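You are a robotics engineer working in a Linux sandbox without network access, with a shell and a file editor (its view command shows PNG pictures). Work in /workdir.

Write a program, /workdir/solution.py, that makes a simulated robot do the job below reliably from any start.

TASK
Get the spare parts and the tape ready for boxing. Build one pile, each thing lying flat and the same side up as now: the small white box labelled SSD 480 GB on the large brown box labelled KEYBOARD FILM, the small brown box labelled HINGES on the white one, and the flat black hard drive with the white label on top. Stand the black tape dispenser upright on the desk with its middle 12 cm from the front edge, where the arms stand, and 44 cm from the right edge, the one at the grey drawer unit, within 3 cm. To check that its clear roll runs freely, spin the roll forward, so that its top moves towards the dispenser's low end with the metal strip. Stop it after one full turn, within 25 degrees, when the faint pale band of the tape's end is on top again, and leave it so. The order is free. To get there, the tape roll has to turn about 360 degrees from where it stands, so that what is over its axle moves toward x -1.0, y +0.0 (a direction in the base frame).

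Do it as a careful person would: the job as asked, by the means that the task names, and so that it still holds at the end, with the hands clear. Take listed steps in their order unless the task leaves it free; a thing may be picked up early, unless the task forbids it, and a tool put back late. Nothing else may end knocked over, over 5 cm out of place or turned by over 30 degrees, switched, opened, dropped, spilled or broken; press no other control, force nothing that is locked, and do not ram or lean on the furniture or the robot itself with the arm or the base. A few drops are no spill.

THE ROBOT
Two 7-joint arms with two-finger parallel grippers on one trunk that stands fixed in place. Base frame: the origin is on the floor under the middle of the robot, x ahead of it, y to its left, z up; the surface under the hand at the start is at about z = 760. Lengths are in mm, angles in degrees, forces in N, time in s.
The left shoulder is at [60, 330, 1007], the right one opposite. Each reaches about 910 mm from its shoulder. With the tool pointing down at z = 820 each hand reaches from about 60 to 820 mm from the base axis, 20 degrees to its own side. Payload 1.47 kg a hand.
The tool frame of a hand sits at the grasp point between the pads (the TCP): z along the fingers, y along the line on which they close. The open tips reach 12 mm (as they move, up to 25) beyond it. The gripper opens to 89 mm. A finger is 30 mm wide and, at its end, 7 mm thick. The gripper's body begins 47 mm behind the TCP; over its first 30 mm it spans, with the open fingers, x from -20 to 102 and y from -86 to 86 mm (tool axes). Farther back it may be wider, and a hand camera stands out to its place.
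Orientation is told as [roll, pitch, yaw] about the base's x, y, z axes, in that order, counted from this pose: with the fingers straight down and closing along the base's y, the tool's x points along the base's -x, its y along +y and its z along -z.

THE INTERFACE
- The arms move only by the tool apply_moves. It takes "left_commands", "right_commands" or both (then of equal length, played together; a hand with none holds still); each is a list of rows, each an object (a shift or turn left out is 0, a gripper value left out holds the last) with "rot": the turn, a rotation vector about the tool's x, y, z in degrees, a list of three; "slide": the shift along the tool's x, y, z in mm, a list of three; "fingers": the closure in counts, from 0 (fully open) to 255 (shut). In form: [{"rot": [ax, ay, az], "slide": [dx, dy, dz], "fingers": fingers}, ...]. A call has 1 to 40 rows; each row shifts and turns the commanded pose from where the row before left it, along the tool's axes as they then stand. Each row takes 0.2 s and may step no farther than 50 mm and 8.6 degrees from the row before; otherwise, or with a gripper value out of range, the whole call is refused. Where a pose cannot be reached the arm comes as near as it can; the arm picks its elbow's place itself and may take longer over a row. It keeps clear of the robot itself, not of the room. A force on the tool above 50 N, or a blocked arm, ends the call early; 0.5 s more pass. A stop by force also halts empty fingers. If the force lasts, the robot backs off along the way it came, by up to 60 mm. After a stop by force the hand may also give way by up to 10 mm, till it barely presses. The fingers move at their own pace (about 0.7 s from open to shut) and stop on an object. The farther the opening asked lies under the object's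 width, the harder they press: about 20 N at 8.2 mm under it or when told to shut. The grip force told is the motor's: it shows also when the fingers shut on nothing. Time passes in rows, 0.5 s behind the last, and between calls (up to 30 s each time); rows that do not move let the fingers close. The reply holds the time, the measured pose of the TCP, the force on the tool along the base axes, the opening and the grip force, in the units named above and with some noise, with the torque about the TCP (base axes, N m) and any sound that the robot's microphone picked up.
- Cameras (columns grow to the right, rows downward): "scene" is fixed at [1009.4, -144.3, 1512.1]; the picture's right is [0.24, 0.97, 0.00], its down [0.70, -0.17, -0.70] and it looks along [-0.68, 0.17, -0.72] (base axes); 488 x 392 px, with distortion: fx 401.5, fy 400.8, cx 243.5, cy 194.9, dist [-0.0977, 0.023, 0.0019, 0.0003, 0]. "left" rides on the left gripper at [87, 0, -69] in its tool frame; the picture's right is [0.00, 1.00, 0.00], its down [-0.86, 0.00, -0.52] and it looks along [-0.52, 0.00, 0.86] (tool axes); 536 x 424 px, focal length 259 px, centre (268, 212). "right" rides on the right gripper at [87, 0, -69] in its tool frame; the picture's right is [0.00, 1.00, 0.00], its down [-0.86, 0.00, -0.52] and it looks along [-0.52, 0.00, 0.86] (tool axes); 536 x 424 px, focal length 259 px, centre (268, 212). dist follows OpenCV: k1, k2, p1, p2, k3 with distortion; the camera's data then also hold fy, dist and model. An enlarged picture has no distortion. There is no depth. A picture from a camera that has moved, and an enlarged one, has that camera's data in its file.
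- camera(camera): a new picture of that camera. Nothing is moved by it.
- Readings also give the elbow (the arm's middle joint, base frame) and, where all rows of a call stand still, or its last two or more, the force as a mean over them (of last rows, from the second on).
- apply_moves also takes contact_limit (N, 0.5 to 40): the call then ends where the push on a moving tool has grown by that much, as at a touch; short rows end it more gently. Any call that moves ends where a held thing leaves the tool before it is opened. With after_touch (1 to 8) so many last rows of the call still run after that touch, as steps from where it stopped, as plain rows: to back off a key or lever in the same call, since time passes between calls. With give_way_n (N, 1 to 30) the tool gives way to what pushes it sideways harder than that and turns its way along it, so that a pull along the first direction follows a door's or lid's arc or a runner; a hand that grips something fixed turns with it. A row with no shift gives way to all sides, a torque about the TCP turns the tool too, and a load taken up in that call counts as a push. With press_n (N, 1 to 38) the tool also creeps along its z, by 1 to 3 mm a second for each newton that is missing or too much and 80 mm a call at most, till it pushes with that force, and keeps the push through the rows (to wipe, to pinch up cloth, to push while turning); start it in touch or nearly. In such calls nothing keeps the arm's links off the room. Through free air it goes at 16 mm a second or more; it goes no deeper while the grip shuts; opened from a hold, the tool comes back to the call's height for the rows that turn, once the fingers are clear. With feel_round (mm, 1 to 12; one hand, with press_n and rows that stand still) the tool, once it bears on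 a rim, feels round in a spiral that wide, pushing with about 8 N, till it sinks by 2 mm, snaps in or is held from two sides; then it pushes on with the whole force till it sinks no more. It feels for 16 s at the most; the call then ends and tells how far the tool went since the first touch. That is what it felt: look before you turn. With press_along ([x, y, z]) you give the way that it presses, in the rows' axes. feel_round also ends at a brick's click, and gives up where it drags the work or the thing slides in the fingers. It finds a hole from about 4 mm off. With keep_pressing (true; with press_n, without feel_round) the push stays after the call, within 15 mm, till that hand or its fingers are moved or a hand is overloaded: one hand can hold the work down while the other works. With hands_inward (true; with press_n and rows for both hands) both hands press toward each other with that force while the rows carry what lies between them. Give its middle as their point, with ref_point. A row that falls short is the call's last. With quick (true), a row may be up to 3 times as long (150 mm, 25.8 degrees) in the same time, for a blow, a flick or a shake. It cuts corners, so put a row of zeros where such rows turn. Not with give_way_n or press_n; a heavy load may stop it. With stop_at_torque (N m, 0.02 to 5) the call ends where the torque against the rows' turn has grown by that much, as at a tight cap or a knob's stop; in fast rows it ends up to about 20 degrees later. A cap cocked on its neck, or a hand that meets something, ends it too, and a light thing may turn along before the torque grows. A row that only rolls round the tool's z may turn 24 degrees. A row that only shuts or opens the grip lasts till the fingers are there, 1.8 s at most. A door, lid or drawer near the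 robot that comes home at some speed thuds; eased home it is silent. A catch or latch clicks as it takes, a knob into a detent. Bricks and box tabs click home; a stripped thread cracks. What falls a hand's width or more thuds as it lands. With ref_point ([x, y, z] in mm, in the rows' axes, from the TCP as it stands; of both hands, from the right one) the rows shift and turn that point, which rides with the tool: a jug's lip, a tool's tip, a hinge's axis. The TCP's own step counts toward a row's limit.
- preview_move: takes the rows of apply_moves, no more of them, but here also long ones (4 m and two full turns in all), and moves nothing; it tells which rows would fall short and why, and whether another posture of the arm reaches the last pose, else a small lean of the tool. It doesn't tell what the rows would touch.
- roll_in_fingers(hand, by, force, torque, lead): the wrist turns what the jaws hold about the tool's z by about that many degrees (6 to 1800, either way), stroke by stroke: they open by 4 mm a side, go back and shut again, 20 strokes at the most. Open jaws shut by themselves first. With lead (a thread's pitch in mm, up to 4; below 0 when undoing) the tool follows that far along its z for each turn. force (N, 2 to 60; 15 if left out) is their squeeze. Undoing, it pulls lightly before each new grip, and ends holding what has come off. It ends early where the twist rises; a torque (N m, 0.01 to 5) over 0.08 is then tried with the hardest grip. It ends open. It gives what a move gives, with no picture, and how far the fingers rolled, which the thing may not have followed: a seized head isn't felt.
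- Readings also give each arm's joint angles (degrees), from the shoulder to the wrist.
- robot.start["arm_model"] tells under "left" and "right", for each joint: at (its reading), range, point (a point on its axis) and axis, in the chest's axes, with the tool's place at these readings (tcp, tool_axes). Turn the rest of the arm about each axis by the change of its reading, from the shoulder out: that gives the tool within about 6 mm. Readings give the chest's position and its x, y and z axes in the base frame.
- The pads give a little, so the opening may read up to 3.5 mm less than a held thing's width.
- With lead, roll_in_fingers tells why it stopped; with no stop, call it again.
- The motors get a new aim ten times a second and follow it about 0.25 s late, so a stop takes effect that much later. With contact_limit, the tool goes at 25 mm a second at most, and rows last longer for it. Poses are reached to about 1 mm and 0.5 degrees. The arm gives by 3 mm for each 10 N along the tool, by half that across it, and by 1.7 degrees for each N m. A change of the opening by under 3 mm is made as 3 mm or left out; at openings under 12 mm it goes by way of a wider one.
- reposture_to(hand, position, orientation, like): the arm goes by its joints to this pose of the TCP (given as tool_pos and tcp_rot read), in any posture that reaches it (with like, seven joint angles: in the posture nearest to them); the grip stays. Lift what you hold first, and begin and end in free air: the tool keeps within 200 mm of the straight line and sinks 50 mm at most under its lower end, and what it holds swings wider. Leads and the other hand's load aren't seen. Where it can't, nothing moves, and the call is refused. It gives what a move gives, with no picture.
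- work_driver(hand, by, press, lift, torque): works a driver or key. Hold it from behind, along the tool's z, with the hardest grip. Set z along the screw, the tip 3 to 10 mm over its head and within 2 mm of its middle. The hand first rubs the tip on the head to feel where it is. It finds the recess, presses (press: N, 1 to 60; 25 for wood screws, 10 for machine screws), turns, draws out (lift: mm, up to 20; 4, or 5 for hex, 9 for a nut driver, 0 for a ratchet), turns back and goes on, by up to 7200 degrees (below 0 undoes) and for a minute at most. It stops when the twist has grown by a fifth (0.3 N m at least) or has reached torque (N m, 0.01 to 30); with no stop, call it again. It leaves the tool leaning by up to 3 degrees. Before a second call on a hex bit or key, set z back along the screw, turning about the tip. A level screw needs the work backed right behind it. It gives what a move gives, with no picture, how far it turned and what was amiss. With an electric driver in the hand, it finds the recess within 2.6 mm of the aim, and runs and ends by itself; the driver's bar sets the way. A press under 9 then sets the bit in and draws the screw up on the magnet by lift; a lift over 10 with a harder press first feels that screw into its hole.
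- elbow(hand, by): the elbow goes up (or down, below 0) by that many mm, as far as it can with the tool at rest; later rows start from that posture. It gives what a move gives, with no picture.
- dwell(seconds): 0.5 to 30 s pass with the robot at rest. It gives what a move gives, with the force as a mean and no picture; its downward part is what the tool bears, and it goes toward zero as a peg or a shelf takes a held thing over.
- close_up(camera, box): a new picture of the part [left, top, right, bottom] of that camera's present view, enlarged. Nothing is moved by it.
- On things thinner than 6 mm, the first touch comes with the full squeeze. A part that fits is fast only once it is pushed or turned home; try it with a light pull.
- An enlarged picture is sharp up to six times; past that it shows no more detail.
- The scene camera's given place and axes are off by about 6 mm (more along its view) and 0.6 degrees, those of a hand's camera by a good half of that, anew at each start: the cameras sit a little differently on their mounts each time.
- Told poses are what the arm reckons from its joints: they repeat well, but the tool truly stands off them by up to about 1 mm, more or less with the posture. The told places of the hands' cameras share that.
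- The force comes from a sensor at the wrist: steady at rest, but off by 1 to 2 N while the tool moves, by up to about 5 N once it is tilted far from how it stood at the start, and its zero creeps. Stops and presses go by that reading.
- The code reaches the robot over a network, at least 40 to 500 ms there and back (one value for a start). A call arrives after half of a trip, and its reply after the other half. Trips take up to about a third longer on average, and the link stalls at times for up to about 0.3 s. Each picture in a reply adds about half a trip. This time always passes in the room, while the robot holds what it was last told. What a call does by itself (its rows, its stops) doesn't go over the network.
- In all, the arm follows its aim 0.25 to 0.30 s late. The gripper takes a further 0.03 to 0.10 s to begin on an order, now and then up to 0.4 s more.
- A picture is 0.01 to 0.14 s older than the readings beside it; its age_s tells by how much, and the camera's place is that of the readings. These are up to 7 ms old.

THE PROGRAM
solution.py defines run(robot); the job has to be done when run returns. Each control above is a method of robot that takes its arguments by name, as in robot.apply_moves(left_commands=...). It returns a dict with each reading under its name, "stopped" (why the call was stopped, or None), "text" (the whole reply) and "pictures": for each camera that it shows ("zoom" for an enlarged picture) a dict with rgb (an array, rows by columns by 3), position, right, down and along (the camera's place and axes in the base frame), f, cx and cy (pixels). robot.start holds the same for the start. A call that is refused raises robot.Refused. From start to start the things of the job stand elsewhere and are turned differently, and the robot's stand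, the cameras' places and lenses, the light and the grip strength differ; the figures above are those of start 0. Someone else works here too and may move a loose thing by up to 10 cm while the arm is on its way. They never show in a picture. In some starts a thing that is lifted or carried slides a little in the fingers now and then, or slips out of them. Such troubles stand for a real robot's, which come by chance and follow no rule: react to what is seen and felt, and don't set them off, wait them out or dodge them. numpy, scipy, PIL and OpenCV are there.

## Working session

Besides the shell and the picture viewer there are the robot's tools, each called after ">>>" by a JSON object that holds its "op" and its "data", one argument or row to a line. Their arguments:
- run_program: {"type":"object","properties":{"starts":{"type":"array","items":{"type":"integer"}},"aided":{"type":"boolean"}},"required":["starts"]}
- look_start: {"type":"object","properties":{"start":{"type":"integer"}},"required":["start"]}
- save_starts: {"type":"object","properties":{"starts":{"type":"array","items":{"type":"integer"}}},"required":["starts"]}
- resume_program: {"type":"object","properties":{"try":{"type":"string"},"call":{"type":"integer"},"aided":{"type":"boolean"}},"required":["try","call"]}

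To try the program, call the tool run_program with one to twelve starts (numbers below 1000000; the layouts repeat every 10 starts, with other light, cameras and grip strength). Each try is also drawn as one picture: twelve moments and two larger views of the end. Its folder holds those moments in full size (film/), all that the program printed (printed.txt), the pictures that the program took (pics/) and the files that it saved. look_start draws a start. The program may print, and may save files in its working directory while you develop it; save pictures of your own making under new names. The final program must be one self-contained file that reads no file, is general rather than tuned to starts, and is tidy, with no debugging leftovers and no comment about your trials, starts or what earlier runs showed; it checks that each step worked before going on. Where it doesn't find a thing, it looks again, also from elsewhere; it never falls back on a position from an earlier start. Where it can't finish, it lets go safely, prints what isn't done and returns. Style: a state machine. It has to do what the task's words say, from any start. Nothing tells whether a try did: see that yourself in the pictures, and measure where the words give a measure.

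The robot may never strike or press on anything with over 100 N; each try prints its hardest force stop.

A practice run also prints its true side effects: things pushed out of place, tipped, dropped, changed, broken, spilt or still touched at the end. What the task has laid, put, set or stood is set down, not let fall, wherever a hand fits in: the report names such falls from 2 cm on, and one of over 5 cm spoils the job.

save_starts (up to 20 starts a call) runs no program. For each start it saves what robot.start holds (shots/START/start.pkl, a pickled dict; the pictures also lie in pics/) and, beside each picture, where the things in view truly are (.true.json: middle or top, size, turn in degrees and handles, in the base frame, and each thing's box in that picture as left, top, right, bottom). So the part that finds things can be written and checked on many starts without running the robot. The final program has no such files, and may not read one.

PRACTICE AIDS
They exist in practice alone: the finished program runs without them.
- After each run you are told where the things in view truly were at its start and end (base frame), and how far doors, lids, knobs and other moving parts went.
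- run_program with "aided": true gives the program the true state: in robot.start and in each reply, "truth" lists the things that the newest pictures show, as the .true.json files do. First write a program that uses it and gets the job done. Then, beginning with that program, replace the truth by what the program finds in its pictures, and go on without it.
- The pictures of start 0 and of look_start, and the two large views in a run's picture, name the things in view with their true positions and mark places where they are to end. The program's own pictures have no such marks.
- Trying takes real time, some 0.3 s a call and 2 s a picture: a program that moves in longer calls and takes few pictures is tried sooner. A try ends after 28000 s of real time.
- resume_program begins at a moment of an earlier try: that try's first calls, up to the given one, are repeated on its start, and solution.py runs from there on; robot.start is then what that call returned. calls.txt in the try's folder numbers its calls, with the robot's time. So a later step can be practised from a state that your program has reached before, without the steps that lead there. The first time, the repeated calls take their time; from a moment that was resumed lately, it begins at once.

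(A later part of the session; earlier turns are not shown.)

```bash
cd /workdir; sed -n 1,330p dev/p3_job.py
```

```text
# ---------------------------------------------------------------- planning

# For each thing: the opening to come with, the height of the finger tips over its underside,
# how far from its middle it may be gripped, and how far the hand may lean.
GRIPS = {WHITE: (FULL_GAP, 3.0, 30, 24), SMALL: (FULL_GAP, 10.0, 20, 24),
         DRIVE: (82.0, 0.6, 20, 16), DISPENSER: (FULL_GAP, 55.0, 10, 16)}
CARRY_CLEARANCE = 25.0


@dataclass(frozen=True)
class Grip:
    """How a hand takes a thing across its short side: from which end, how far along, and leaning how much."""
    hand: Hand
    flip: int
    along: float
    lean: float

    def pose(self, thing):
        lean = math.radians(self.lean)
        height = GRIPS[thing.name][1] + tip_depth(thing.size[1]) * math.cos(lean) + FINGER_WIDTH / 2 * math.sin(lean)
        return self.hand.wound(Pose(thing.to_base([self.along, 0, height]), thing.yaw + self.flip, self.lean))

    def held(self, thing, pose):
        """Where the thing is when the hand holds it at this pose."""
        turned = replace(thing, yaw=pose.yaw - self.flip)
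        return replace(turned, foot=turned.foot + pose.pos - self.pose(turned).pos)

    def room(self, thing, others):
        """The gap between the open gripper at the thing and the other things; negative if it is out of reach."""
        pose = self.pose(thing)
        if not self.hand.reaches(pose.raised(45)):
            return -1.0
        points = pose.to_base(gripper_points(GRIPS[thing.name][0]))
        return min([other.distance(points) for other in others] + [99.0])


@dataclass(frozen=True)
class Move:
    """A thing, where it is to go, the grip for that, and the name of the box it goes on, if any."""
    thing: Thing
    target: Thing
    grip: Grip
    base: str


def carry_way(move, others):
    """Poses from over the thing to over its target, as low as clears the things on the way."""
    grip, thing = move.grip, move.thing
    start, end = grip.pose(thing), grip.pose(move.target)
    count = 2 + int(np.linalg.norm(end.pos - start.pos) / 12 + abs(end.yaw - start.yaw) / 10)
    way = [start.towards(end, share) for share in np.linspace(0, 1, count)]
    heights = []
    for pose in way:
        pose = pose.at_height(min(start.pos[2], end.pos[2]) + CARRY_CLEARANCE)
        points = np.vstack([pose.to_base(gripper_points(thing.size[1])), grip.held(thing, pose).skin()])
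        lift = 0.0
        for other in others:
            over = (np.abs(other.to_own(points)[:, :2]) < other.size[:2] / 2 + CARRY_CLEARANCE).all(1)
            if over.any():
                lift = max(lift, other.top + CARRY_CLEARANCE - points[over, 2].min())
        heights.append(pose.pos[2] + lift)
    steps = np.abs(np.subtract.outer(np.arange(count), np.arange(count)))
    heights = (np.array(heights) - 14.0 * np.maximum(steps - 1, 0)).max(1)
    return [pose.at_height(z) for pose, z in zip(way, heights)]


def can_do(move, others):
    """Whether the hand fits at both ends of the move and reaches all the way."""
    return (min(move.grip.room(move.thing, others), move.grip.room(move.target, others)) > 3
            and all(move.grip.hand.reaches(pose) for pose in carry_way(move, others)))


def plan_move(thing, targets, base, others, hands, failures):
    """The best way to bring the thing to one of the targets, given as (thing there, cost); or None."""
    if any(other.foot[2] > thing.top - 3 and thing.distance(other.skin()) < 3 for other in others):
        return None
    beside = [other for other in others if other.top > targets[0][0].foot[2] + 3]
    targets = [(target, cost) for target, cost in targets if all(o.distance(target.skin()) > 6 for o in beside)]
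    _, _, slack, most_lean = GRIPS[thing.name]
    options = []
    for grip in itertools.starmap(Grip, itertools.product(
            hands, (0, 180), np.linspace(-slack, slack, 5), range(0, most_lean + 1, 8))):
        room = grip.room(thing, others)
        if room <= 3:
            continue
        hand, start = grip.hand, grip.pose(thing)
        for target, cost in targets:
            end = grip.pose(target)
            if hand.reaches(end.raised(45)):
                cost += (grip.lean + 0.4 * abs(grip.along) + 1.5 * max(0.0, 14 - room) + abs(end.yaw - start.yaw) / 60
                         + (hand.stretch(start) + hand.stretch(end)) / 100 + abs(hand.wrist_turn(start) - 180) / 60
                         + 15 * failures[thing.name, hand.name, grip.flip])
                options.append((cost, Move(thing, target, grip, base)))
    options.sort(key=lambda option: option[0])
    return next((move for _, move in options if can_do(move, others)), None)


# ---------------------------------------------------------------- the job

TRAVEL_HEIGHT = 175.0
PILE_TOLERANCE, STAND_TOLERANCE, SPIN_TOLERANCE = 14.0, 20.0, 7.0
LONGEST_STROKE = 42.0
MOST_TRIES, MOST_SETBACKS, MOST_STEPS = 8, 20, 300
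# Where the left hand looks from (x, y, height over the desk, yaw); the right hand's places mirror these.
STATIONS = ((500, 500, 320, 90), (520, 300, 240, 120), (600, 200, 320, 180), (520, 100, 320, 270))
OTHER_STATIONS = ((420, 560, 380, 100), (600, 380, 300, 200), (430, 200, 300, 300), (620, 120, 240, 230))
PARK = (400, 520, 320, 287)


class State(Enum):
    SURVEY = auto()
    FEEL_DESK = auto()
    CHOOSE = auto()
    APPROACH = auto()
    GRASP = auto()
    CARRY = auto()
    SET_DOWN = auto()
    CHECK_PLACE = auto()
    READ_ROLL = auto()
    STROKE_ROLL = auto()
    INSPECT = auto()
    RECOVER = auto()
    FINISH = auto()


class Job:
    """The state machine. Each state is the method of its name, and returns the next state."""

    def __init__(self, robot):
        self.robot = robot
        self.readings = dict(robot.start)
        self.hands = [Hand(robot, name, self.readings) for name in ("left", "right")]
        self.hand, self.move, self.holding = self.hands[1], None, False
        self.first_views = [self.view(hand, robot.start["pictures"][hand.name]) for hand in self.hands]
        self.desk, self.desk_felt = None, False
        self.things, self.lost, self.missing = {}, set(SIZES), set()
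        self.turned, self.spun, self.inspected = 0.0, False, False
        self.tries, self.failures = Counter(), Counter()

    def run(self):
        state, setbacks = State.SURVEY, 0
        for _ in range(MOST_STEPS):
            if state is State.FINISH or setbacks >= MOST_SETBACKS:
                break
            try:
                state = getattr(self, state.name.lower())()
            except (Trouble, self.robot.Refused) as trouble:
                print(f"{state.name}: {trouble}")
                state, setbacks = State.RECOVER, setbacks + 1
        self.finish()

    # ---- looking

    def view(self, hand, picture):
        solids = [points for other in self.hands for points in other.blocks(whole=other is not hand)]
        if self.holding:
            load = self.move.grip.held(self.move.thing, self.hand.pose)
            solids.append(load.corners() + 3 * CUBE @ turn_z(load.yaw).T)
        return View(picture, hand.lens, solids)

    def picture(self, hand):
        return self.view(hand, self.robot.camera(camera=hand.name)["pictures"][hand.name])

    def close_up(self, hand, whole, point, radius):
        """An enlarged view of what lies within the radius of the point in the whole view."""
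        height, width = whole.light.shape
        half = np.array([width / height, 1.0]) * np.clip(
            whole.focus * radius / np.linalg.norm(point - whole.eye), height / 10, height / 2 - 2)
        middle = np.clip(whole.project(point), half, np.array([width, height]) - half)
        box = [int(value) for value in np.r_[middle - half, middle + half]]
        return self.view(hand, self.robot.close_up(camera=hand.name, box=box)["pictures"]["zoom"])

    def obstacles(self, name):
        """All but the named thing and the one in hand; a lost thing counts where it was last seen."""
        in_hand = self.move.thing.name if self.holding else None
        return [thing for key, thing in self.things.items() if key not in (name, in_hand)]

    def others(self, name):
        return [thing for thing in self.obstacles(name) if thing.name not in self.lost]

    def covered(self, name):
        return name in self.things and bool(self.things[name].riders(self.others(name)))

    def well_shown(self, name, views):
        thing = self.things[name]
        close = [view for view in views if np.linalg.norm(view.eye - thing.foot) < 420]
        if name == LARGE:
            return bool(close) and shown_share(thing, close, ()) > 0.8
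        return bool(close) and shown_share(thing, close, self.others(name)) > 0.9

    def refresh(self, views, names, radius=170.0):
        """Follows the named things and all that the views show well; those not found count as lost.

        The large box comes first, as it takes the pile along, and then the pile from the top down,
        as the thing on top vouches for the boxes that it hides.
        """
        for name in (LARGE, DISPENSER, DRIVE, SMALL, WHITE):
            if name != LARGE and self.covered(name):
                self.lost.discard(name)
            elif name in names or self.known(name) and self.well_shown(name, views):
                if name != LARGE and LARGE in self.lost and name in self.on_large():
                    continue
                group = locate(name, self.things.get(name), self.others(name), views, self.desk, radius)
                self.things.update((thing.name, thing) for thing in group or ())
                self.lost = self.lost - {name} if group else self.lost | {name}
        self.missing &= self.lost
        return self.known(*names)

    def on_large(self):
        return [thing.name for thing in self.things[LARGE].riders(self.others(LARGE))] if LARGE in self.things else []

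    def examine(self, name):
        """Looks at a thing from above and at a slant, with whichever hand gets there most easily."""
        thing, views = self.things[name], []
        for turns, back, lean in (((0, 180), 0, 0.0), ((45, 135, 225, 315), 90, -15.0)):
            options = []
            for hand, turn in itertools.product(self.hands, turns):
                yaw = thing.yaw + turn
                ideal = Pose(thing.foot - back * turn_z(yaw)[:, 0], yaw, lean).at_height(self.over(thing.top))
                pose = hand.within_reach(ideal)
                effort = (5 * np.linalg.norm(pose.pos - ideal.pos) + 300 * (hand is not self.hand)
                          + abs(hand.wrist_turn(pose) - hand.wrist_turn(hand.pose)) + 1000 * (not hand.reaches(pose)))
                options.append((effort, hand, pose))
            self.hover(*min(options, key=lambda option: option[0])[1:], thing.top)
            views.append(self.picture(self.hand))
        self.refresh(views, [name])

    # ---- moving

    @property
    def desk_z(self):
        return self.desk.z if self.desk else NOMINAL_DESK_Z

    def station(self, hand, place, lean=0.0):
        x, y, height, yaw = place
        return hand.within_reach(Pose(np.array([x, hand.side * y, self.desk_z + height]), hand.side * yaw, lean))

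    def travel(self, hand, pose):
        hand.rise(self.desk_z + TRAVEL_HEIGHT)
        hand.go(pose)

    def park(self, hand):
        """Takes the hand out of the way, to where its camera overlooks the middle of the desk."""
        pose = self.station(hand, PARK, lean=-25.0)
        if not hand.is_at(pose, 5.0):
            self.travel(hand, pose)
            hand.raise_elbow()

    def over(self, top):
        return max(top + 110, self.desk_z + TRAVEL_HEIGHT)

    def hover(self, hand, pose, top):
        """Parks the other hand and brings this one to where it sees what is under the pose."""
        self.hand = hand
        self.park(self.idle_hand)
        self.travel(hand, hand.within_reach(pose.at_height(self.over(top))))

    @property
    def idle_hand(self):
        return next(hand for hand in self.hands if hand is not self.hand)

    # ---- what is done and what is to do

    def known(self, *names):
        return all(name in self.things and name not in self.lost for name in names)

    def in_pile(self, name):
        if name == LARGE:
            return self.known(LARGE)
        base = PILE[PILE.index(name) - 1]
        if not (self.known(name) and self.in_pile(base)):
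            return False
        thing, under = self.things[name], self.things[base]
        return thing.rests_on(under) and thing.apart(under) < PILE_TOLERANCE * (2 if self.covered(name) else 1)

    def stand(self, aside=0.0):
        """The dispenser at its place, with its low end towards the robot."""
        return Thing(DISPENSER, self.desk.point(FROM_FRONT, FROM_RIGHT + aside), self.desk.yaw)

    def stands(self):
        if not self.known(DISPENSER):
            return False
        thing = self.things[DISPENSER]
        return thing.apart(self.stand()) < STAND_TOLERANCE and abs(wrap(thing.yaw - self.desk.yaw)) < 15

    def targets(self, name):
        """Where a thing belongs: the choices with their costs, and the box that it goes on."""
        if name == DISPENSER:
            return [(self.stand(aside), 2 * abs(aside)) for aside in (0, -8, -16, 8, 16)], None
        base = self.things[PILE[PILE.index(name) - 1]]
        foot = np.append(base.foot[:2], base.top)
        return [(Thing(name, foot, base.yaw + turn), 6 if turn % 180 else 0) for turn in (0, 90, 180, 270)], base.name

    def free_spots(self, name):
        """Bare places on the desk, clear of all but the named thing, from the middle outwards."""
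        spots = [self.desk.point(depth, across) for depth in (90, 160) for across in range(200, 1200, 50)]
        obstacles = self.others(name) + ([] if name in (None, DISPENSER) else [self.stand()])
        around = lattice((-70, 70, 9), (-70, 70, 9), (0, 0, 1))
        own = [self.things[name]] if self.known(name) else []
        return sorted((spot for spot in spots if all(other.distance([spot]) > 115 for other in obstacles)
                       and (mean_look("warm", spot + around, self.first_views, self.others(None) + own) or 0) > 0.9),
                      key=lambda spot: abs(spot[1]))

    def plan(self, thing, targets, base, others):
        return plan_move(thing, targets, base, others, self.hands, self.failures)

    def plan_detour(self, name):
        """A move to a free spot, of the thing itself or of one in its way, after which it can be moved."""
        for loose in [name] + [key for key in GRIPS if key != name]:
            if not self.known(loose) or (loose in PILE and self.in_pile(loose)) or self.tries[loose] >= MOST_TRIES:
                continue
            rest = [other for other in self.others(name) if other.name != loose]
            if loose != name and not self.plan(self.things[name], *self.targets(name), rest):
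                continue
            thing = self.things[loose]
            turns = (0,) if loose == DISPENSER else (0, 90, 180, 270)
            for spot in sorted(self.free_spots(loose), key=lambda spot: np.linalg.norm(spot - thing.foot))[:12]:
                places = [(Thing(loose, spot, self.desk.yaw + turn), 0) for turn in turns]
                move = self.plan(thing, places, None, self.others(loose))
                if move and (self.plan(move.target, *self.targets(name), rest) if loose == name
                             else self.plan(self.things[name], *self.targets(name), rest + [move.target])):
                    return move
        return None

    # ---- the states

    def survey(self):
        """Both hands look over the desk for all things, and from other places if one is not found."""
        views = []
```

```bash
cd /workdir; sed -n 330,610p dev/p3_job.py; cat dev/dbg.py dev/lg.py
```

```text
        views = []
        for stations in (STATIONS, OTHER_STATIONS):
            for hand in self.hands[::-1]:
                self.travel(hand, self.station(hand, stations[0]))
                hand.raise_elbow()
            for hand in self.hands:
                for place in stations:
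                    self.travel(hand, self.station(hand, place))
                    views.append(self.picture(hand))
                self.park(hand)
            if self.desk is None:
                self.first_views = self.first_views[:2] + views
                z = calibrate(self.first_views, NOMINAL_DESK_Z, 6.0)
                self.desk = z and find_desk(self.first_views, z)
            if self.desk and self.refresh(views, SIZES, math.inf):
                break
        self.missing = set(self.lost)
        return State.CHOOSE if self.desk else State.FINISH

    def feel_desk(self):
        """A light touch on a bare spot gives the desk's height, which the pictures only give roughly."""
        self.desk_felt = True
        hand = self.hands[1]
        poses = [Pose(spot + UP * 50, 180.0) for spot in self.free_spots(None)]
        for pose in sorted(filter(hand.reaches, poses), key=hand.stretch)[:3]:
            self.hover(hand, pose, self.desk.z)
            under = pose.at_height(self.desk.z).to_base(lattice((-25, 25, 6), (-65, 65, 14), (0, 0, 1)))
            if (mean_look("wood", under, [self.picture(hand)], ()) or 0) < 0.7:
                continue
            hand.go(pose)
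            if hand.lower(self.desk.z + tip_depth(hand.gap) - 12, 12.0, 3.0):
                error = hand.pos[2] - tip_depth(hand.gap) - self.desk.z
                if abs(error) < 12 and calibrate(self.first_views, self.desk.z + error, 0.01):
                    self.desk = replace(self.desk, corner=self.desk.corner + error * UP)
                    self.things = {k: replace(t, foot=t.foot + error * UP) for k, t in self.things.items()}
                    break
        return State.CHOOSE

    def choose(self):
        """Takes the next step that can be done now: the pile from the bottom up, the dispenser, the roll."""
        if not self.desk_felt:
            return State.FEEL_DESK
        if self.lost - self.missing:
            return State.SURVEY
        pending = [name for name in PILE[1:] if not self.in_pile(name)][:1] if self.known(LARGE) else []
        pending += [] if self.stands() else [DISPENSER]
        pending = [name for name in pending if self.known(name) and self.tries[name] < MOST_TRIES]
        self.move = next(filter(None, itertools.chain(
            (self.plan(self.things[name], *self.targets(name), self.others(name)) for name in pending),
            (self.plan_detour(name) for name in pending))), None)
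        if self.move:
            self.tries[self.move.thing.name] += 1
            self.spun &= self.move.thing.name != DISPENSER
            self.inspected = False
            return State.APPROACH
        if self.known(DISPENSER) and not self.spun:
            self.inspected = False
            return State.READ_ROLL
        return State.FINISH if self.inspected else State.INSPECT

    def approach(self):
        """Looks at the thing from above, and again with the fingers just over it."""
        grip, thing = self.move.grip, self.move.thing
        hand, name = grip.hand, thing.name
        self.hover(hand, grip.pose(thing), thing.top)
        hand.set_gap(GRIPS[name][0])
        for close in (False, True):
            found = self.refresh([self.picture(hand)], [name])
            seen = self.things[name]
            seen = replace(seen, yaw=thing.yaw + wrap(seen.yaw - thing.yaw, 180))
            self.move = replace(self.move, thing=seen)
            if not found or seen.apart(thing) > (4 if close else 20) or not can_do(self.move, self.others(name)):
                print(f"The {name} or a thing near it is not where it was; planning anew.")
                hand.rise(self.desk.z + TRAVEL_HEIGHT)
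                return State.CHOOSE
            thing, pose = seen, grip.pose(seen)
            hand.go(pose.raised(thing.size[2] - GRIPS[name][1] + 12), speed=150.0, within=1.0 if close else 3.0)
        return State.GRASP

    def grasp(self):
        """Lowers the fingers beside the thing and shuts them on it."""
        grip, thing, hand = self.move.grip, self.move.thing, self.hand
        z, width = grip.pose(thing).pos[2], thing.size[1]
        if thing.name == DRIVE:
            # The tips go out as they shut, so they feel for what the drive lies on and draw back by that much.
            back = GRIPS[DRIVE][1] + tip_depth(width) - tip_depth(hand.gap)
            fits = hand.lower(z - back - 4, 10.0, 2.5) and hand.pos[2] < z - back + 3.5
            if fits:
                hand.shift(back * UP, 20.0)
        else:
            fits = not hand.lower(z, 20.0, 4.0) or hand.pos[2] < z + 3
        if not fits:
            self.failures[thing.name, hand.name, grip.flip] += 1
            raise Trouble(f"the fingers did not get down beside the {thing.name}")
        hand.set_gap(width - 12)
        if not self.has_hold():
            self.failures[thing.name, hand.name, grip.flip] += 1
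            raise Trouble(f"the fingers did not shut on the {thing.name}")
        self.holding = True
        return State.CARRY

    def has_hold(self):
        return abs(self.hand.gap - self.move.thing.size[1] + 1.5) < 4.5 and self.hand.read("finger_force") > 4

    def check_hold(self):
        if not self.has_hold():
            raise Trouble(f"the {self.move.thing.name} has slipped from the fingers")

    def aim_anew(self):
        """Looks at the pile past the load and from the idle hand; if it has been moved, the target follows it."""
        move, hand = self.move, self.hand
        if move.base is None:
            return False
        old = self.things[LARGE]
        views = [self.picture(hand), self.close_up(self.idle_hand, self.picture(self.idle_hand), old.foot, 190.0)]
        group = locate(LARGE, old, self.others(LARGE), views, self.desk, 170.0)
        if group is None:
            self.lost.add(LARGE)
            raise Trouble(f"the {LARGE} is no longer where it was")
        if group[0].apart(old) < 6:
            if not stays(self.things[move.base], views, self.others(move.base)):
                self.lost.add(move.base)
                raise Trouble(f"the {move.base} is no longer where it was")
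            return False
        print("The pile has been moved; following it.")
        self.things.update((thing.name, thing) for thing in group)
        self.move = replace(move, thing=move.grip.held(move.thing, hand.pose), target=move.target.carried(old, group[0]))
        if not can_do(self.move, self.obstacles(move.thing.name)):
            raise Trouble("the pile is now out of this grip's reach")
        return True

    def carry(self):
        """Lifts the thing and brings it over its target."""
        way = carry_way(self.move, self.obstacles(self.move.thing.name))
        for poses, speed in ((way[:1], 60.0), (way, 120.0)):
            self.hand.go(*poses, speed=speed)
            self.check_hold()
        return State.CARRY if self.aim_anew() else State.SET_DOWN

    def lower_onto(self, target):
        """Lowers the held thing till it rests; tells whether it does so at the height expected."""
        hand, z = self.hand, self.move.grip.pose(target).pos[2]
        touched = hand.lower(z + 8, 25.0, 3.0) or hand.lower(z - 6, 8.0, 3.0)
        if touched and self.has_hold() and hand.pos[2] > z + 3:
            # A thing that hangs askew in the fingers touches early, and is eased flat.
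            hand.lower(z, 8.0, 9.0)
        self.check_hold()
        return touched and hand.pos[2] < z + GRIPS[target.name][1] + target.size[2] / 2 + 4

    def let_go(self, target):
        hand = self.hand
        hand.set_gap(GRIPS[target.name][0])
        self.holding = False
        self.things[target.name] = target
        hand.shift((target.top + tip_depth(hand.gap) + 20 - hand.pos[2]) * UP, 60.0)

    def set_down(self):
        """Lowers the thing till it rests, and lets go only if what it goes on is still under it."""
        rests = self.lower_onto(self.move.target)
        if self.aim_anew():
            return State.CARRY
        if not rests:
            raise Trouble(f"the {self.move.thing.name} did not come to rest at the height expected")
        self.let_go(self.move.target)
        return State.CHECK_PLACE

    def check_place(self):
        self.examine(self.move.thing.name)
        return State.CHOOSE

    def roll_pose(self, hand, forward, above):
        """The shut fingers' tips this far forward of the roll's top, and this far above it."""
        thing = self.things[DISPENSER]
        tips = thing.to_base(roll_point(0, 0) + [-forward, 0, above])
        return Pose(tips + tip_depth(0) * UP, thing.yaw + 180)

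    def read_roll(self):
        """Looks at the roll from behind; where the band shows, it corrects the count of the strokes."""
        hand = min(self.hands, key=lambda hand: hand.stretch(self.roll_pose(hand, 0, 0)))
        self.hover(hand, self.roll_pose(hand, 0, 0), self.things[DISPENSER].top)
        old, view = self.things[DISPENSER], self.picture(hand)
        if not self.refresh([view], [DISPENSER]) or old.apart(self.things[DISPENSER]) > 8:
            return State.CHOOSE
        thing = self.things[DISPENSER]
        band = band_angle(thing, self.close_up(hand, view, thing.to_base(AXLE), 50.0))
        if band is not None and abs(wrap(band - self.turned)) < 60:
            self.turned += wrap(band - self.turned)
        self.spun = abs(self.turned - 360) < SPIN_TOLERANCE
        return State.CHOOSE if self.spun else State.STROKE_ROLL

    def stroke_roll(self):
        """Draws the flat finger tips lightly over the top of the roll, which turns with them."""
        hand = self.hand
        angle = float(np.clip(360 - self.turned, -LONGEST_STROKE, LONGEST_STROKE))
        length = math.radians(angle) * ROLL_RADIUS
        if hand.gap > 2:
            hand.set_gap(0)
        hand.go(self.roll_pose(hand, -length / 2, 10), speed=150.0, within=1.5)
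        top = self.roll_pose(hand, 0, 0).pos[2]
        if not hand.lower(top - 5, 8.0, 2.0) or hand.pos[2] > top + 4:
            raise Trouble("the finger tips did not meet the roll at its height")
        forward = -turn_z(self.things[DISPENSER].yaw)[:, 0]
        before = hand.pos
        stopped = hand.shift(length * forward, 18.0, press_n=3.0)
        self.turned += math.degrees((hand.pos - before) @ forward / ROLL_RADIUS)
        hand.shift(20 * UP, 40.0)
        if stopped:
            raise Trouble(f"the stroke over the roll was stopped: {stopped}")
        return State.READ_ROLL

    def inspect(self):
        """With both hands clear, a last look from either side at the pile and at the dispenser."""
        self.inspected = True
        for hand in self.hands:
            self.park(hand)
        wholes = [self.picture(hand) for hand in self.hands]
        for names in ([name for name in PILE if self.in_pile(name)], [DISPENSER] * self.known(DISPENSER)):
            if names:
                middle = self.things[names[0]].foot + 50 * UP
                views = [self.close_up(hand, whole, middle, 150.0) for hand, whole in zip(self.hands, wholes)]
                self.lost |= {name for name in (names[0], names[-1])
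                              if not stays(self.things[name], views, self.others(name))}
        return State.CHOOSE

    def put_aside(self):
        """Sets the held thing down where it came from, or else on a free spot, or else right under the hand."""
        grip, name, hand = self.move.grip, self.move.thing.name, self.hand
        origin, obstacles = self.things[name], self.obstacles(name)
        now = grip.held(origin, hand.pose)
        places = [replace(origin, foot=spot, yaw=origin.yaw + turn)
                  for spot in [origin.foot] + self.free_spots(name) for turn in (0, 180)]
        moves = (Move(now, place, grip, None) for place in places
                 if all(other.distance(place.skin() + 4 * UP) > 2 for other in obstacles))
        move = next((move for move in moves if can_do(move, obstacles)), None)
        if move:
            hand.go(*carry_way(move, obstacles), speed=100.0)
        if not (move and self.lower_onto(move.target)):
            hand.lower(self.desk.z, 15.0, 4.0)
        self.let_go(move.target if move else grip.held(origin, hand.pose))

    def free_hand(self):
        """Leaves the working hand empty, open and clear of everything."""
        hand = self.hand
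        if self.holding and self.has_hold():
            self.put_aside()
        elif self.holding:
            self.holding = False
            thing = self.move.grip.held(self.move.thing, hand.pose)
            self.things[thing.name] = replace(thing, foot=np.append(thing.foot[:2], self.desk.z))
        if hand.gap > 10:
            hand.set_gap(FULL_GAP)
        hand.rise(self.desk_z + TRAVEL_HEIGHT + 30)
        hand.set_gap(FULL_GAP)

    def recover(self):
        """After trouble: frees the hand and looks again at the thing that it was working on."""
        self.free_hand()
        if self.desk is None:
            return State.SURVEY
        name = self.move.thing.name if self.move else DISPENSER
        if name in self.things:
            self.examine(name)
        return State.CHOOSE

    def finish(self):
        """Takes the hands clear and tells what is not done."""
        for action in (self.free_hand, lambda: self.park(self.hand), lambda: self.park(self.idle_hand)):
            try:
                action()
            except (Trouble, self.robot.Refused) as trouble:
                print(f"FINISH: {trouble}")
        undone = [f"the {name} is not on the {base}" for base, name in zip(PILE, PILE[1:]) if not self.in_pile(name)]
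        undone += [] if self.desk and self.stands() else ["the tape dispenser is not at its place"]
        undone += [] if self.spun else ["the roll has not made its one turn"]
        print("Not done: " + "; ".join(undone) + "." if undone else "The job is done.")


def run(robot):
    Job(robot).run()

# ---- development logging (not part of the final program)
import time as _t, pickle as _pk
_LOG=open('log.txt','w')
_p=print
def log(*a):
    _p(*a,file=_LOG); _LOG.flush()
def print(*a):
    log('PRINT',*a); _p(*a)
np.set_printoptions(suppress=True,precision=1,linewidth=200)
_NAME={200:LARGE,120:WHITE,90:SMALL,70:DRIVE,74:DISPENSER}
_TRUE={}; _VIEWS=[]; _J=[None]
def _note(rep):
    for t in rep.get('truth') or []:
        if t['name'] in('spares box','hard drive','tape dispenser'):
            n=_NAME.get(int(round(t['size'][0])),t['name']); new=(np.array(t['centre']),t['yaw']+(90 if n in(DRIVE,DISPENSER) else 0),t['tilt'])
            if n in _TRUE and (np.abs(_TRUE[n][0]-new[0]).max()>2 or abs(wrap(_TRUE[n][1]-new[1]))>2 or abs(_TRUE[n][2]-new[2])>1): log('      TRUE moved',n,_TRUE[n],'->',new)
            _TRUE[n]=new
        if t['name']=='tape roll': _TRUE['roll']=t['now']
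class _Proxy:
    def __init__(s,r): s.r=r; s.start=r.start; s.Refused=r.Refused; _note(r.start)
    def __getattr__(s,k):
        f=getattr(s.r,k)
        def g(**kw):
            rep=f(**kw); _note(rep)
            if k=='apply_moves':
                h='left' if 'left_commands' in kw else 'right'; o={a:b for a,b in kw.items() if 'commands' not in a}
                log('    mv',h[0],len(kw[h+'_commands']),o or '',kw[h+'_commands'][0].get('fingers',''),'t',rep['time_s'],rep[h+'_tool_pos'],rep[h+'_tcp_rot'],'F',rep[h+'_ft_force'],'T',rep[h+'_wrist_torque'],'gap',rep[h+'_finger_gap'],rep[h+'_finger_force'],'q',np.round(rep[h+'_joint angles']).astype(int),(rep['stopped'] or '')[:110],[l for l in rep['text'].split('\n') if 'sound' in l or 'heard' in l or 'microphone' in l] or '')
            if k=='reposture_to': log('    repost',kw['hand'],rep['time_s'],np.round(rep[kw['hand']+'_joint angles']).astype(int),rep['stopped'])
            return rep
        return g
def _wrapstate(name):
    f=getattr(Job,name)
    def g(s):
        t=_t.process_time(); log('STATE',name,'t',s.readings['time_s']); r=f(s)
        if name=='choose' and r is State.APPROACH: m=s.move; log('   move',m.thing.name,m.thing.foot,round(m.thing.yaw),'->',m.target.foot,round(m.target.yaw),m.grip.hand.name,m.grip.flip,m.grip.along,m.grip.lean,'room %.1f'%m.grip.room(m.thing,s.others(m.thing.name)),'cpu %.1f'%(_t.process_time()-t))
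        if name in('survey','feel_desk'): log('   desk',s.desk,[(h.lens.shift,h.lens.twist*10) for h in s.hands])
        if name=='read_roll': log('   turned %.1f'%s.turned,'true',_TRUE.get('roll'))
        return r
    setattr(Job,name,g)
for _s in State: _wrapstate(_s.name.lower())
def _e(t):
    if t is None: return 'None'
    o='%s %.0f'%(t.foot,t.yaw)
    if t.name in _TRUE: c,y,_=_TRUE[t.name]; o+=' err %s %.1f'%(t.foot+[0,0,t.size[2]/2]-c,wrap(t.yaw-y,180))
    return o
_locate=locate
def locate(name,old,others,views,desk,radius):
    t=_t.process_time(); r=_locate(name,old,others,views,desk,radius); q=''
    if r:
        b,v,f=edge_tally(r,[o for o in others if o.name not in [x.name for x in r]],views); q='share %.2f'%(b/v)+(' shift %.0f'%old.apart(r[0]) if old else '')
    log('   locate',name,_e(r and r[0]),q,'views',len(views),'#',len(_VIEWS)-1,'cpu %.1f'%(_t.process_time()-t)); return r
_stays=stays
def stays(t,views,others):
    b,v,f=edge_tally([fit_edges(t,views,others,3)],others,views); log('   stays',t.name,_e(t),'share %.2f of %.0f'%(b/max(v,1),v),'#',len(_VIEWS)-1); return _stays(t,views,others)
_band=band_angle
def band_angle(d,v):
    r=_band(d,v); log('   band',r); _BANDS.append((d.foot,d.yaw,len(_VIEWS)-1,_TRUE.get('roll'),_J[0].turned)); return r
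_BANDS=[]
_vi=View.__init__
def _init(s,picture,lens,solids):
    _vi(s,picture,lens,solids); _VIEWS.append((picture,lens,solids,dict(_TRUE)))
View.__init__=_init
def run(robot):
    j=Job(_Proxy(robot)); _J[0]=j
    try: j.run()
    finally:
        log('END',{k:_e(t) for k,t in j.things.items()})
        _pk.dump(dict(views=[(p,id(l),s,t) for p,l,s,t in _VIEWS],lenses={id(h.lens):vars(h.lens) for h in j.hands},bands=_BANDS),open('views.pkl','wb'))
import sys,re
# usage: lg.py run pattern before after [maxhits]
f=f'runs/{sys.argv[1]}/log.txt'; pat=sys.argv[2]; b=int(sys.argv[3]); a=int(sys.argv[4]); mx=int(sys.argv[5]) if len(sys.argv)>5 else 9
L=open(f).read().split('\n')
def short(l):
    l=re.sub(r' T \[[^\]]*\]','',l); l=l.replace('array(','').replace("'contact_limit'","cl").replace('KEYBOARD FILM box','LARGE').replace('HINGES box','SMALL').replace('SSD box','WHITE')
    return re.sub(r'\s+',' ',l)[:190]
last=-1;n=0
for i,l in enumerate(L):
    if re.search(pat,l):
        n+=1
        if n>mx: break
        if max(i-b,0)>last+1: print('...')
        for j in range(max(i-b,last+1,0),min(i+a+1,len(L))): print(short(L[j])); last=j
```

```bash
cd /workdir; python3 dev/lg.py 010_start47 PRINT 10 8
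```

```text
...
 mv r 1 t 140.1 [451.1, -155.6, 801.8] [-0.3, 16.0, -106.5] F [-0.9, 0.6, 0.1] gap 81.9 0.0 q [ 30 6 -8 144 34 24 -82] 
STATE grasp t 140.1
 mv r 14 {cl: 2.5} t 143.6 [451.2, -154.8, 778.8] [0.3, 16.1, -106.4] F [-0.7, 0.9, 0.4] gap 81.9 0.0 q [ 30 10 -6 144 41 20 -88] stopped in row 14 (right hand): the force on the tool change
 mv r 2 t 144.6 [451.4, -154.8, 783.4] [0.0, 16.0, -106.1] F [-0.6, 1.0, 0.1] gap 81.9 0.1 q [ 30 9 -7 144 39 22 -87] 
 mv r 1 88 t 145.8 [451.5, -154.7, 783.7] [0.0, 16.0, -106.1] F [-0.1, 1.0, 0.9] gap 70.0 28.1 q [ 30 9 -7 144 39 22 -86] 
STATE carry t 145.8
 TRUE moved hard drive ([ 457., -137., 764.]), 74.0, 0) -> ([ 457., -138., 837.]), 74.0, 0)
 mv r 9 t 148.3 [451.6, -156.6, 856.7] [0.0, 15.9, -106.1] F [-0.6, 1.1, -0.7] gap 70.0 27.8 q [ 29 -3 -9 143 24 32 -73] 
 TRUE moved hard drive ([ 457., -138., 837.]), 74.0, 0) -> ([ 478., -130., 764.]), 31.0, 0)
 mv r 18 t 150.3 [493.0, -55.6, 855.0] [-0.3, 15.7, -138.9] F [0.1, 1.1, 0.3] gap 58.1 0.0 q [ 36 9 -4 132 8 24 -16] stopped in row 7 (right hand): the held thing left the tool; the commande
PRINT CARRY: the right hand was stopped: stopped in row 7 (right hand): the held thing left the tool; the commanded pose is now the measured one
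STATE recover t 150.3
 mv r 1 0 t 151.3 [492.5, -55.5, 854.6] [-0.3, 15.7, -138.8] F [-0.3, 1.6, 0.2] gap 88.7 0.1 q [ 36 9 -4 132 8 24 -16] 
 mv r 6 t 153.2 [493.3, -55.8, 966.0] [-0.3, 15.7, -138.8] F [-0.2, 1.6, 0.3] gap 88.7 0.0 q [ 35 -2 -4 124 4 42 -13] 
 mv r 1 0 t 154.0 [493.2, -55.8, 965.7] [-0.3, 15.7, -138.8] F [-0.3, 1.2, -0.3] gap 88.7 0.0 q [ 35 -2 -4 124 4 42 -13] 
 mv r 2 t 155.1 [508.2, -41.9, 935.9] [0.0, -0.1, -138.8] F [-0.3, -0.1, -0.1] gap 88.7 0.0 q [ 36 14 -3 105 1 61 -9] 
 mv r 9 t 157.7 [514.8, 47.2, 934.9] [-0.1, -14.9, -94.0] F [0.1, 0.4, -0.2] gap 88.7 0.1 q [ 41 35 4 72 -12 84 -39] 
 locate tape dispenser [ 595. -187.4 760.5] -0 err [ 2. -1.4 1. ] 0.0 share 0.95 shift 1 views 2 # 34 cpu 0.1
 locate hard drive [ 479. -129. 760.5] 30 err [1. 1. 0.5] -0.5 share 0.94 shift 91 views 2 # 34 cpu 1.1
...
STATE grasp t 198.9
 mv r 15 {cl: 4.0} t 202.5 [594.1, -187.0, 832.3] [-0.1, 0.0, -180.0] F [-0.2, 0.4, -0.4] gap 88.7 0.2 q [ 13 25 2 107 -1 48 16] 
 mv r 1 77 t 203.8 [593.6, -186.5, 832.4] [-0.2, 0.1, -180.0] F [1.4, 2.1, -0.5] gap 74.1 28.2 q [ 13 25 2 107 -1 48 16] 
STATE carry t 203.8
 TRUE moved tape dispenser ([ 592., -186., 810.]), 0.0, 0) -> ([ 593., -187., 835.]), 0.0, 0)
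 mv r 5 t 205.4 [593.9, -186.6, 856.6] [-0.1, -0.1, -180.0] F [-0.1, 0.5, -7.6] gap 74.1 27.9 q [ 13 23 2 106 -1 51 16] 
 TRUE moved tape dispenser ([ 593., -187., 835.]), 0.0, 0) -> ([ 483., -248., 810.]), 5.0, 0)
 mv r 8 t 207.8 [474.1, -248.2, 861.9] [-0.3, 0.8, -180.0] F [2.9, 2.1, 2.8] gap 76.2 28.5 q [ 10 -1 1 137 0 43 11] 
 mv r 1 t 208.6 [473.8, -248.7, 861.9] [-0.2, 0.6, -180.0] F [6.6, 2.8, 6.4] gap 76.2 28.2 q [ 10 -1 1 137 0 43 11] 
 mv r 1 t 209.5 [473.6, -248.7, 861.9] [0.2, 0.5, -179.6] F [5.7, 2.7, 14.9] gap 75.5 28.4 q [ 10 0 1 137 0 44 11] 
PRINT CARRY: the right hand fell short of its aim
STATE recover t 209.5
 TRUE moved tape dispenser ([ 483., -249., 810.]), 5.0, 0) -> ([ 589., -193., 810.]), 0.0, 0)
 mv r 10 t 212.2 [585.2, -193.0, 851.9] [0.5, -1.7, 179.7] F [-15.0, -6.9, 19.2] gap 74.1 27.5 q [ 13 23 2 107 -1 52 16] 
 TRUE moved tape dispenser ([ 589., -193., 810.]), 0.0, 0) -> ([ 597., -187., 810.]), 0.0, 0)
 mv r 1 t 213.0 [594.0, -186.7, 851.1] [0.4, -0.8, -180.0] F [-6.2, -4.9, 7.1] gap 74.1 28.3 q [ 13 24 2 105 -1 52 16] 
 mv r 1 t 213.9 [593.5, -186.8, 851.4] [0.3, -0.2, -179.9] F [-1.3, -1.9, -3.6] gap 74.1 27.7 q [ 13 23 2 106 -1 51 16] 
PRINT RECOVER: the right hand fell short of its aim
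STATE recover t 213.9
 TRUE moved tape dispenser ([ 597., -187., 811.]), 0.0, 0) -> ([ 599., -184., 815.]), 0.0, 2)
 mv r 1 t 214.8 [594.7, -184.2, 855.3] [-0.7, 0.8, -180.0] F [-0.1, 0.4, -7.2] gap 74.1 28.6 q [ 13 22 2 107 -1 50 16] 
 TRUE moved tape dispenser ([ 599., -184., 815.]), 0.0, 2) -> ([ 600., -183., 810.]), 0.0, 0)
 mv r 3 {cl: 3.0} t 216.3 [596.8, -183.3, 850.9] [0.1, 0.6, -179.9] F [1.0, 2.1, -1.6] gap 74.1 28.1 q [ 13 23 2 106 -2 50 16] stopped in row 3 (right hand): the force on the tool changed by
 mv r 12 {cl: 9.0} t 218.1 [596.7, -183.3, 850.8] [0.1, 0.7, -179.9] F [2.2, 2.3, -1.2] gap 74.1 27.9 q [ 13 23 2 106 -2 50 16] stopped in row 6 (right hand): the force on the tool changed b
 mv r 1 0 t 219.2 [595.1, -183.8, 850.7] [-0.1, 0.9, -179.9] F [0.0, 0.9, -0.1] gap 88.7 0.2 q [ 13 23 2 107 -1 49 16] 
 mv r 6 t 221.0 [594.9, -183.8, 893.7] [-0.1, 1.0, -179.9] F [-0.3, 0.7, -0.2] gap 88.7 0.1 q [ 13 20 2 104 -1 55 16] 
...
STATE choose t 348.1
STATE inspect t 348.1
 mv r 16 t 352.4 [399.9, -520.4, 1080.3] [0.2, -25.1, 72.8] F [-0.5, 1.9, -0.2] gap 0.0 20.9 q [-20 -11 -21 111 19 90 65] 
 stays LARGE [588.4 118.5 760.5] -19 err [ 0.4 -0.5 1. ] 0.3 share 0.98 of 190 # 76
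 stays hard drive [585.9 119. 867.5] -18 err [-1.1 -1. 0.5] 0.7 share 1.00 of 106 # 76
 stays tape dispenser [ 472.1 -250. 760.5] -0 err [2.1 0. 1. ] -0.1 share 0.94 of 256 # 78
 stays tape dispenser [ 472.1 -250. 760.5] -0 err [2.1 0. 1. ] -0.1 share 0.94 of 256 # 78
STATE choose t 352.4
STATE finish t 352.4
 mv r 1 0 t 355.1 [399.6, -520.0, 1080.6] [0.2, -25.1, 72.8] F [-0.1, 2.0, -0.3] gap 88.7 0.0 q [-20 -11 -21 111 19 90 65] 
PRINT The job is done.
END {'LARGE': '[588.4 118.5 760.5] -19 err [ 0.4 -0.5 1. ] 0.3', 'tape dispenser': '[ 472.1 -250. 760.5] -0 err [2.1 0. 1. ] -0.1', 'hard drive': '[585.9 119. 867.5] -18 err [-1.1 -1. 0.5] 0
```

```bash
cd /workdir; python3 dev/lg.py 010_start40 'PRINT|END|desk Desk' 8 10 | cut -c1-200
```

```text
...
 mv r 10 t 32.1 [600.7, -199.3, 1080.7] [0.1, 0.3, -180.0] F [-0.3, 0.4, 0.2] gap 88.8 0.1 q [-2 17 19 78 -6 86 17] 
 mv r 14 t 35.8 [520.3, -99.5, 1080.7] [0.0, 0.1, 89.7] F [-0.2, 0.1, -0.2] gap 88.8 0.1 q [ 12 8 16 89 -2 83 118] 
 mv r 13 t 39.4 [400.2, -520.4, 1079.3] [0.0, -25.2, 72.9] F [-0.2, 0.1, -0.1] gap 88.8 0.1 q [-14 -12 -26 111 18 89 66] 
 locate LARGE [442.3 -0.3 758. ] 10 err [-0.7 0.7 -1.5] 0.3 share 0.87 views 8 # 9 cpu 1.1
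 locate tape dispenser [ 585.3 -174.8 758. ] 0 err [-0.7 1.2 -1.5] 0.0 share 1.00 views 8 # 9 cpu 1.7
 locate hard drive [ 421.3 -324.6 758. ] -10 err [-1.7 1.4 -2. ] 1.3 share 0.99 views 8 # 9 cpu 1.3
 locate SMALL [498.3 321.7 758. ] -14 err [-0.7 -0.3 -2. ] -0.4 share 0.87 views 8 # 9 cpu 2.1
 locate WHITE [430.3 209.2 758. ] 3 err [-0.7 0.2 -2. ] -0.8 share 1.00 views 8 # 9 cpu 1.5
 desk Desk(corner=[ 348.8, -734.8, 758. ]), yaw=-0.09839105317962549) [([ 1. , -3.2, -5.4]), [ 1.5, 0.9, -2.8])), ([ 2.2, -2.8, 1.2]), [-3.2, -1.3, -3.1]))]
STATE choose t 39.4
STATE feel_desk t 39.4
 mv r 16 t 52.8 [439.2, -484.3, 932.5] [0.0, -0.2, 179.9] F [0.0, 0.3, 0.0] gap 88.8 0.0 q [ -2 -10 -19 132 -4 57 -19] 
 mv r 5 t 54.7 [439.2, -485.1, 807.2] [0.0, -0.3, 179.9] F [0.0, 0.3, -0.1] gap 88.8 0.1 q [ -2 5 -20 141 3 35 -24] 
 mv r 21 {cl: 3.0} t 58.9 [439.4, -484.5, 770.0] [-0.1, -0.2, 179.9] F [0.1, 0.2, 0.4] gap 88.8 0.2 q [ -3 12 -18 141 8 28 -28] stopped in row 18 (right hand): the force on the tool changed 
 desk Desk(corner=[ 348.8, -734.8, 758. ]), yaw=-0.09839105317962549) [([ 0.8, -3.3, -5.4]), [ 1.3, 1. , -2.8])), ([ 2.3, -2.8, 1.3]), [-3.2, -1.4, -3.2]))]
STATE choose t 58.9
 move WHITE [430.3 209.2 758. ] 3 -> [442.3 -0.3 803. ] 10 left 180 0.0 0 room 17.2 cpu 0.1
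STATE approach t 58.9
 mv r 8 t 62.4 [438.0, -484.9, 932.8] [0.1, 0.0, -179.7] F [0.3, 0.0, -0.4] gap 88.8 0.0 q [ -2 -10 -19 133 -4 56 -19] 
 mv r 16 t 66.3 [399.2, -520.2, 1078.1] [-0.2, -24.8, 73.1] F [-0.1, 0.3, -0.7] gap 88.8 0.0 q [-16 -12 -24 112 18 89 66] 
 mv l 16 t 70.2 [430.0, 209.6, 932.1] [-0.1, 0.1, -177.1] F [-0.2, -0.1, 0.3] gap 88.8 0.0 q [ 16 -13 2 137 0 56 21] 
 mv l 1 0 t 71.0 [429.9, 209.6, 932.0] [-0.1, 0.2, -177.1] F [0.2, 0.0, -0.3] gap 88.8 0.0 q [ 16 -13 2 137 0 56 21] 
 locate SMALL [498.3 321.2 758. ] -14 err [-0.7 -0.8 -2. ] -0.4 share 1.00 shift 0 views 1 # 11 cpu 0.0
 locate WHITE [429.8 208.7 758. ] 4 err [-1.2 -0.3 -2. ] -0.4 share 1.00 shift 1 views 1 # 11 cpu 0.0
 mv l 7 t 73.4 [429.2, 209.8, 806.3] [-0.2, -0.2, -176.6] F [-0.1, 0.0, 0.3] gap 88.8 0.0 q [ 16 2 2 145 0 33 22] 
...
STATE grasp t 106.7
 mv l 11 {cl: 4.0} t 109.5 [498.0, 321.1, 785.2] [-0.1, 0.0, 165.2] F [-0.1, 0.2, 0.5] gap 88.8 0.0 q [ 6 13 -4 136 2 32 -15] 
 mv l 1 74 t 110.8 [497.9, 321.6, 785.7] [-0.1, 0.0, 165.2] F [0.1, 0.3, 1.7] gap 73.6 27.4 q [ 6 13 -4 136 2 32 -15] 
STATE carry t 110.8
 TRUE moved SMALL ([499., 322., 780.]), 165.0, 0) -> ([499., 321., 804.]), 165.0, 0)
 mv l 5 t 112.5 [498.2, 321.0, 809.4] [-0.1, 0.0, 165.2] F [-0.3, 0.2, -1.2] gap 73.6 28.5 q [ 6 9 -5 135 1 36 -14] 
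 TRUE moved SMALL ([499., 321., 804.]), 165.0, 0) -> ([473., 176., 780.]), 177.0, 0)
 mv l 18 t 115.2 [465.8, 132.3, 869.1] [0.2, 0.2, 179.8] F [-0.1, -0.1, 0.2] gap 62.7 0.0 q [ 21 4 5 130 0 46 26] stopped in row 11 (left hand): the held thing left the tool; the commanded p
PRINT CARRY: the left hand was stopped: stopped in row 11 (left hand): the held thing left the tool; the commanded pose is now the measured one
STATE recover t 115.2
 mv l 1 0 t 116.2 [465.8, 132.7, 869.0] [0.1, 0.1, 179.8] F [0.1, -0.1, 0.1] gap 88.8 0.1 q [ 21 4 4 130 0 46 26] 
 mv l 6 t 118.1 [465.7, 132.6, 962.6] [0.2, 0.2, 179.8] F [-0.3, 0.0, -0.3] gap 88.8 0.1 q [ 21 -3 5 122 0 62 26] 
 mv l 1 0 t 119.0 [465.7, 132.6, 962.3] [0.1, 0.1, 179.8] F [-0.3, 0.0, -0.2] gap 88.8 0.1 q [ 21 -3 5 122 0 62 26] 
 mv l 1 t 119.8 [465.7, 132.3, 933.2] [0.0, 0.0, 179.8] F [-0.1, -0.1, 0.1] gap 88.8 0.0 q [ 21 -1 5 124 0 57 26] 
 mv l 9 t 122.5 [529.4, 195.8, 933.1] [0.1, -14.8, -135.1] F [0.1, 0.1, 0.0] gap 88.8 0.1 q [ 13 12 -2 108 14 70 50] 
 locate LARGE [441.3 -0.8 758. ] 10 err [-1.7 0.2 -1.5] 0.3 share 0.98 shift 1 views 2 # 24 cpu 0.1
 locate SMALL [471.8 175.5 758. ] -3 err [-1.2 -0.5 -2. ] -0.3 share 0.94 shift 44 views 2 # 24 cpu 1.1
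STATE choose t 122.5
 move SMALL [471.8 175.5 758. ] -3 -> [443.3 0.7 825. ] 10 left 180 0.0 0 room 30.4 cpu 0.1
...
 mv r 16 t 322.4 [401.1, -520.3, 1078.8] [0.0, -25.0, 73.3] F [0.1, 0.3, 0.1] gap 0.0 20.1 q [-22 -11 -19 111 19 90 65] 
 stays LARGE [441.8 0.2 758. ] 10 err [-1.2 1.2 -1.5] 0.1 share 0.80 of 285 # 72
 stays hard drive [444.2 -0.1 865. ] 10 err [ 2.2 0.9 -2. ] -0.6 share 0.73 of 162 # 72
 stays tape dispenser [ 465.1 -293.2 758. ] -0 err [ 1.1 2.8 -1.5] -0.1 share 0.83 of 210 # 74
 stays tape dispenser [ 465.1 -293.2 758. ] -0 err [ 1.1 2.8 -1.5] -0.1 share 0.83 of 210 # 74
STATE choose t 322.4
STATE finish t 322.4
 mv r 1 0 t 325.2 [400.9, -520.1, 1077.9] [0.1, -25.0, 73.4] F [-0.2, 0.1, -0.3] gap 88.8 0.0 q [-22 -11 -19 111 19 90 64] 
PRINT The job is done.
END {'LARGE': '[441.8 0.2 758. ] 10 err [-1.2 1.2 -1.5] 0.1', 'tape dispenser': '[ 465.1 -293.2 758. ] -0 err [ 1.1 2.8 -1.5] -0.1', 'hard drive': '[444.2 -0.1 865. ] 10 err [ 2.2 0.9 -2. ] 
```

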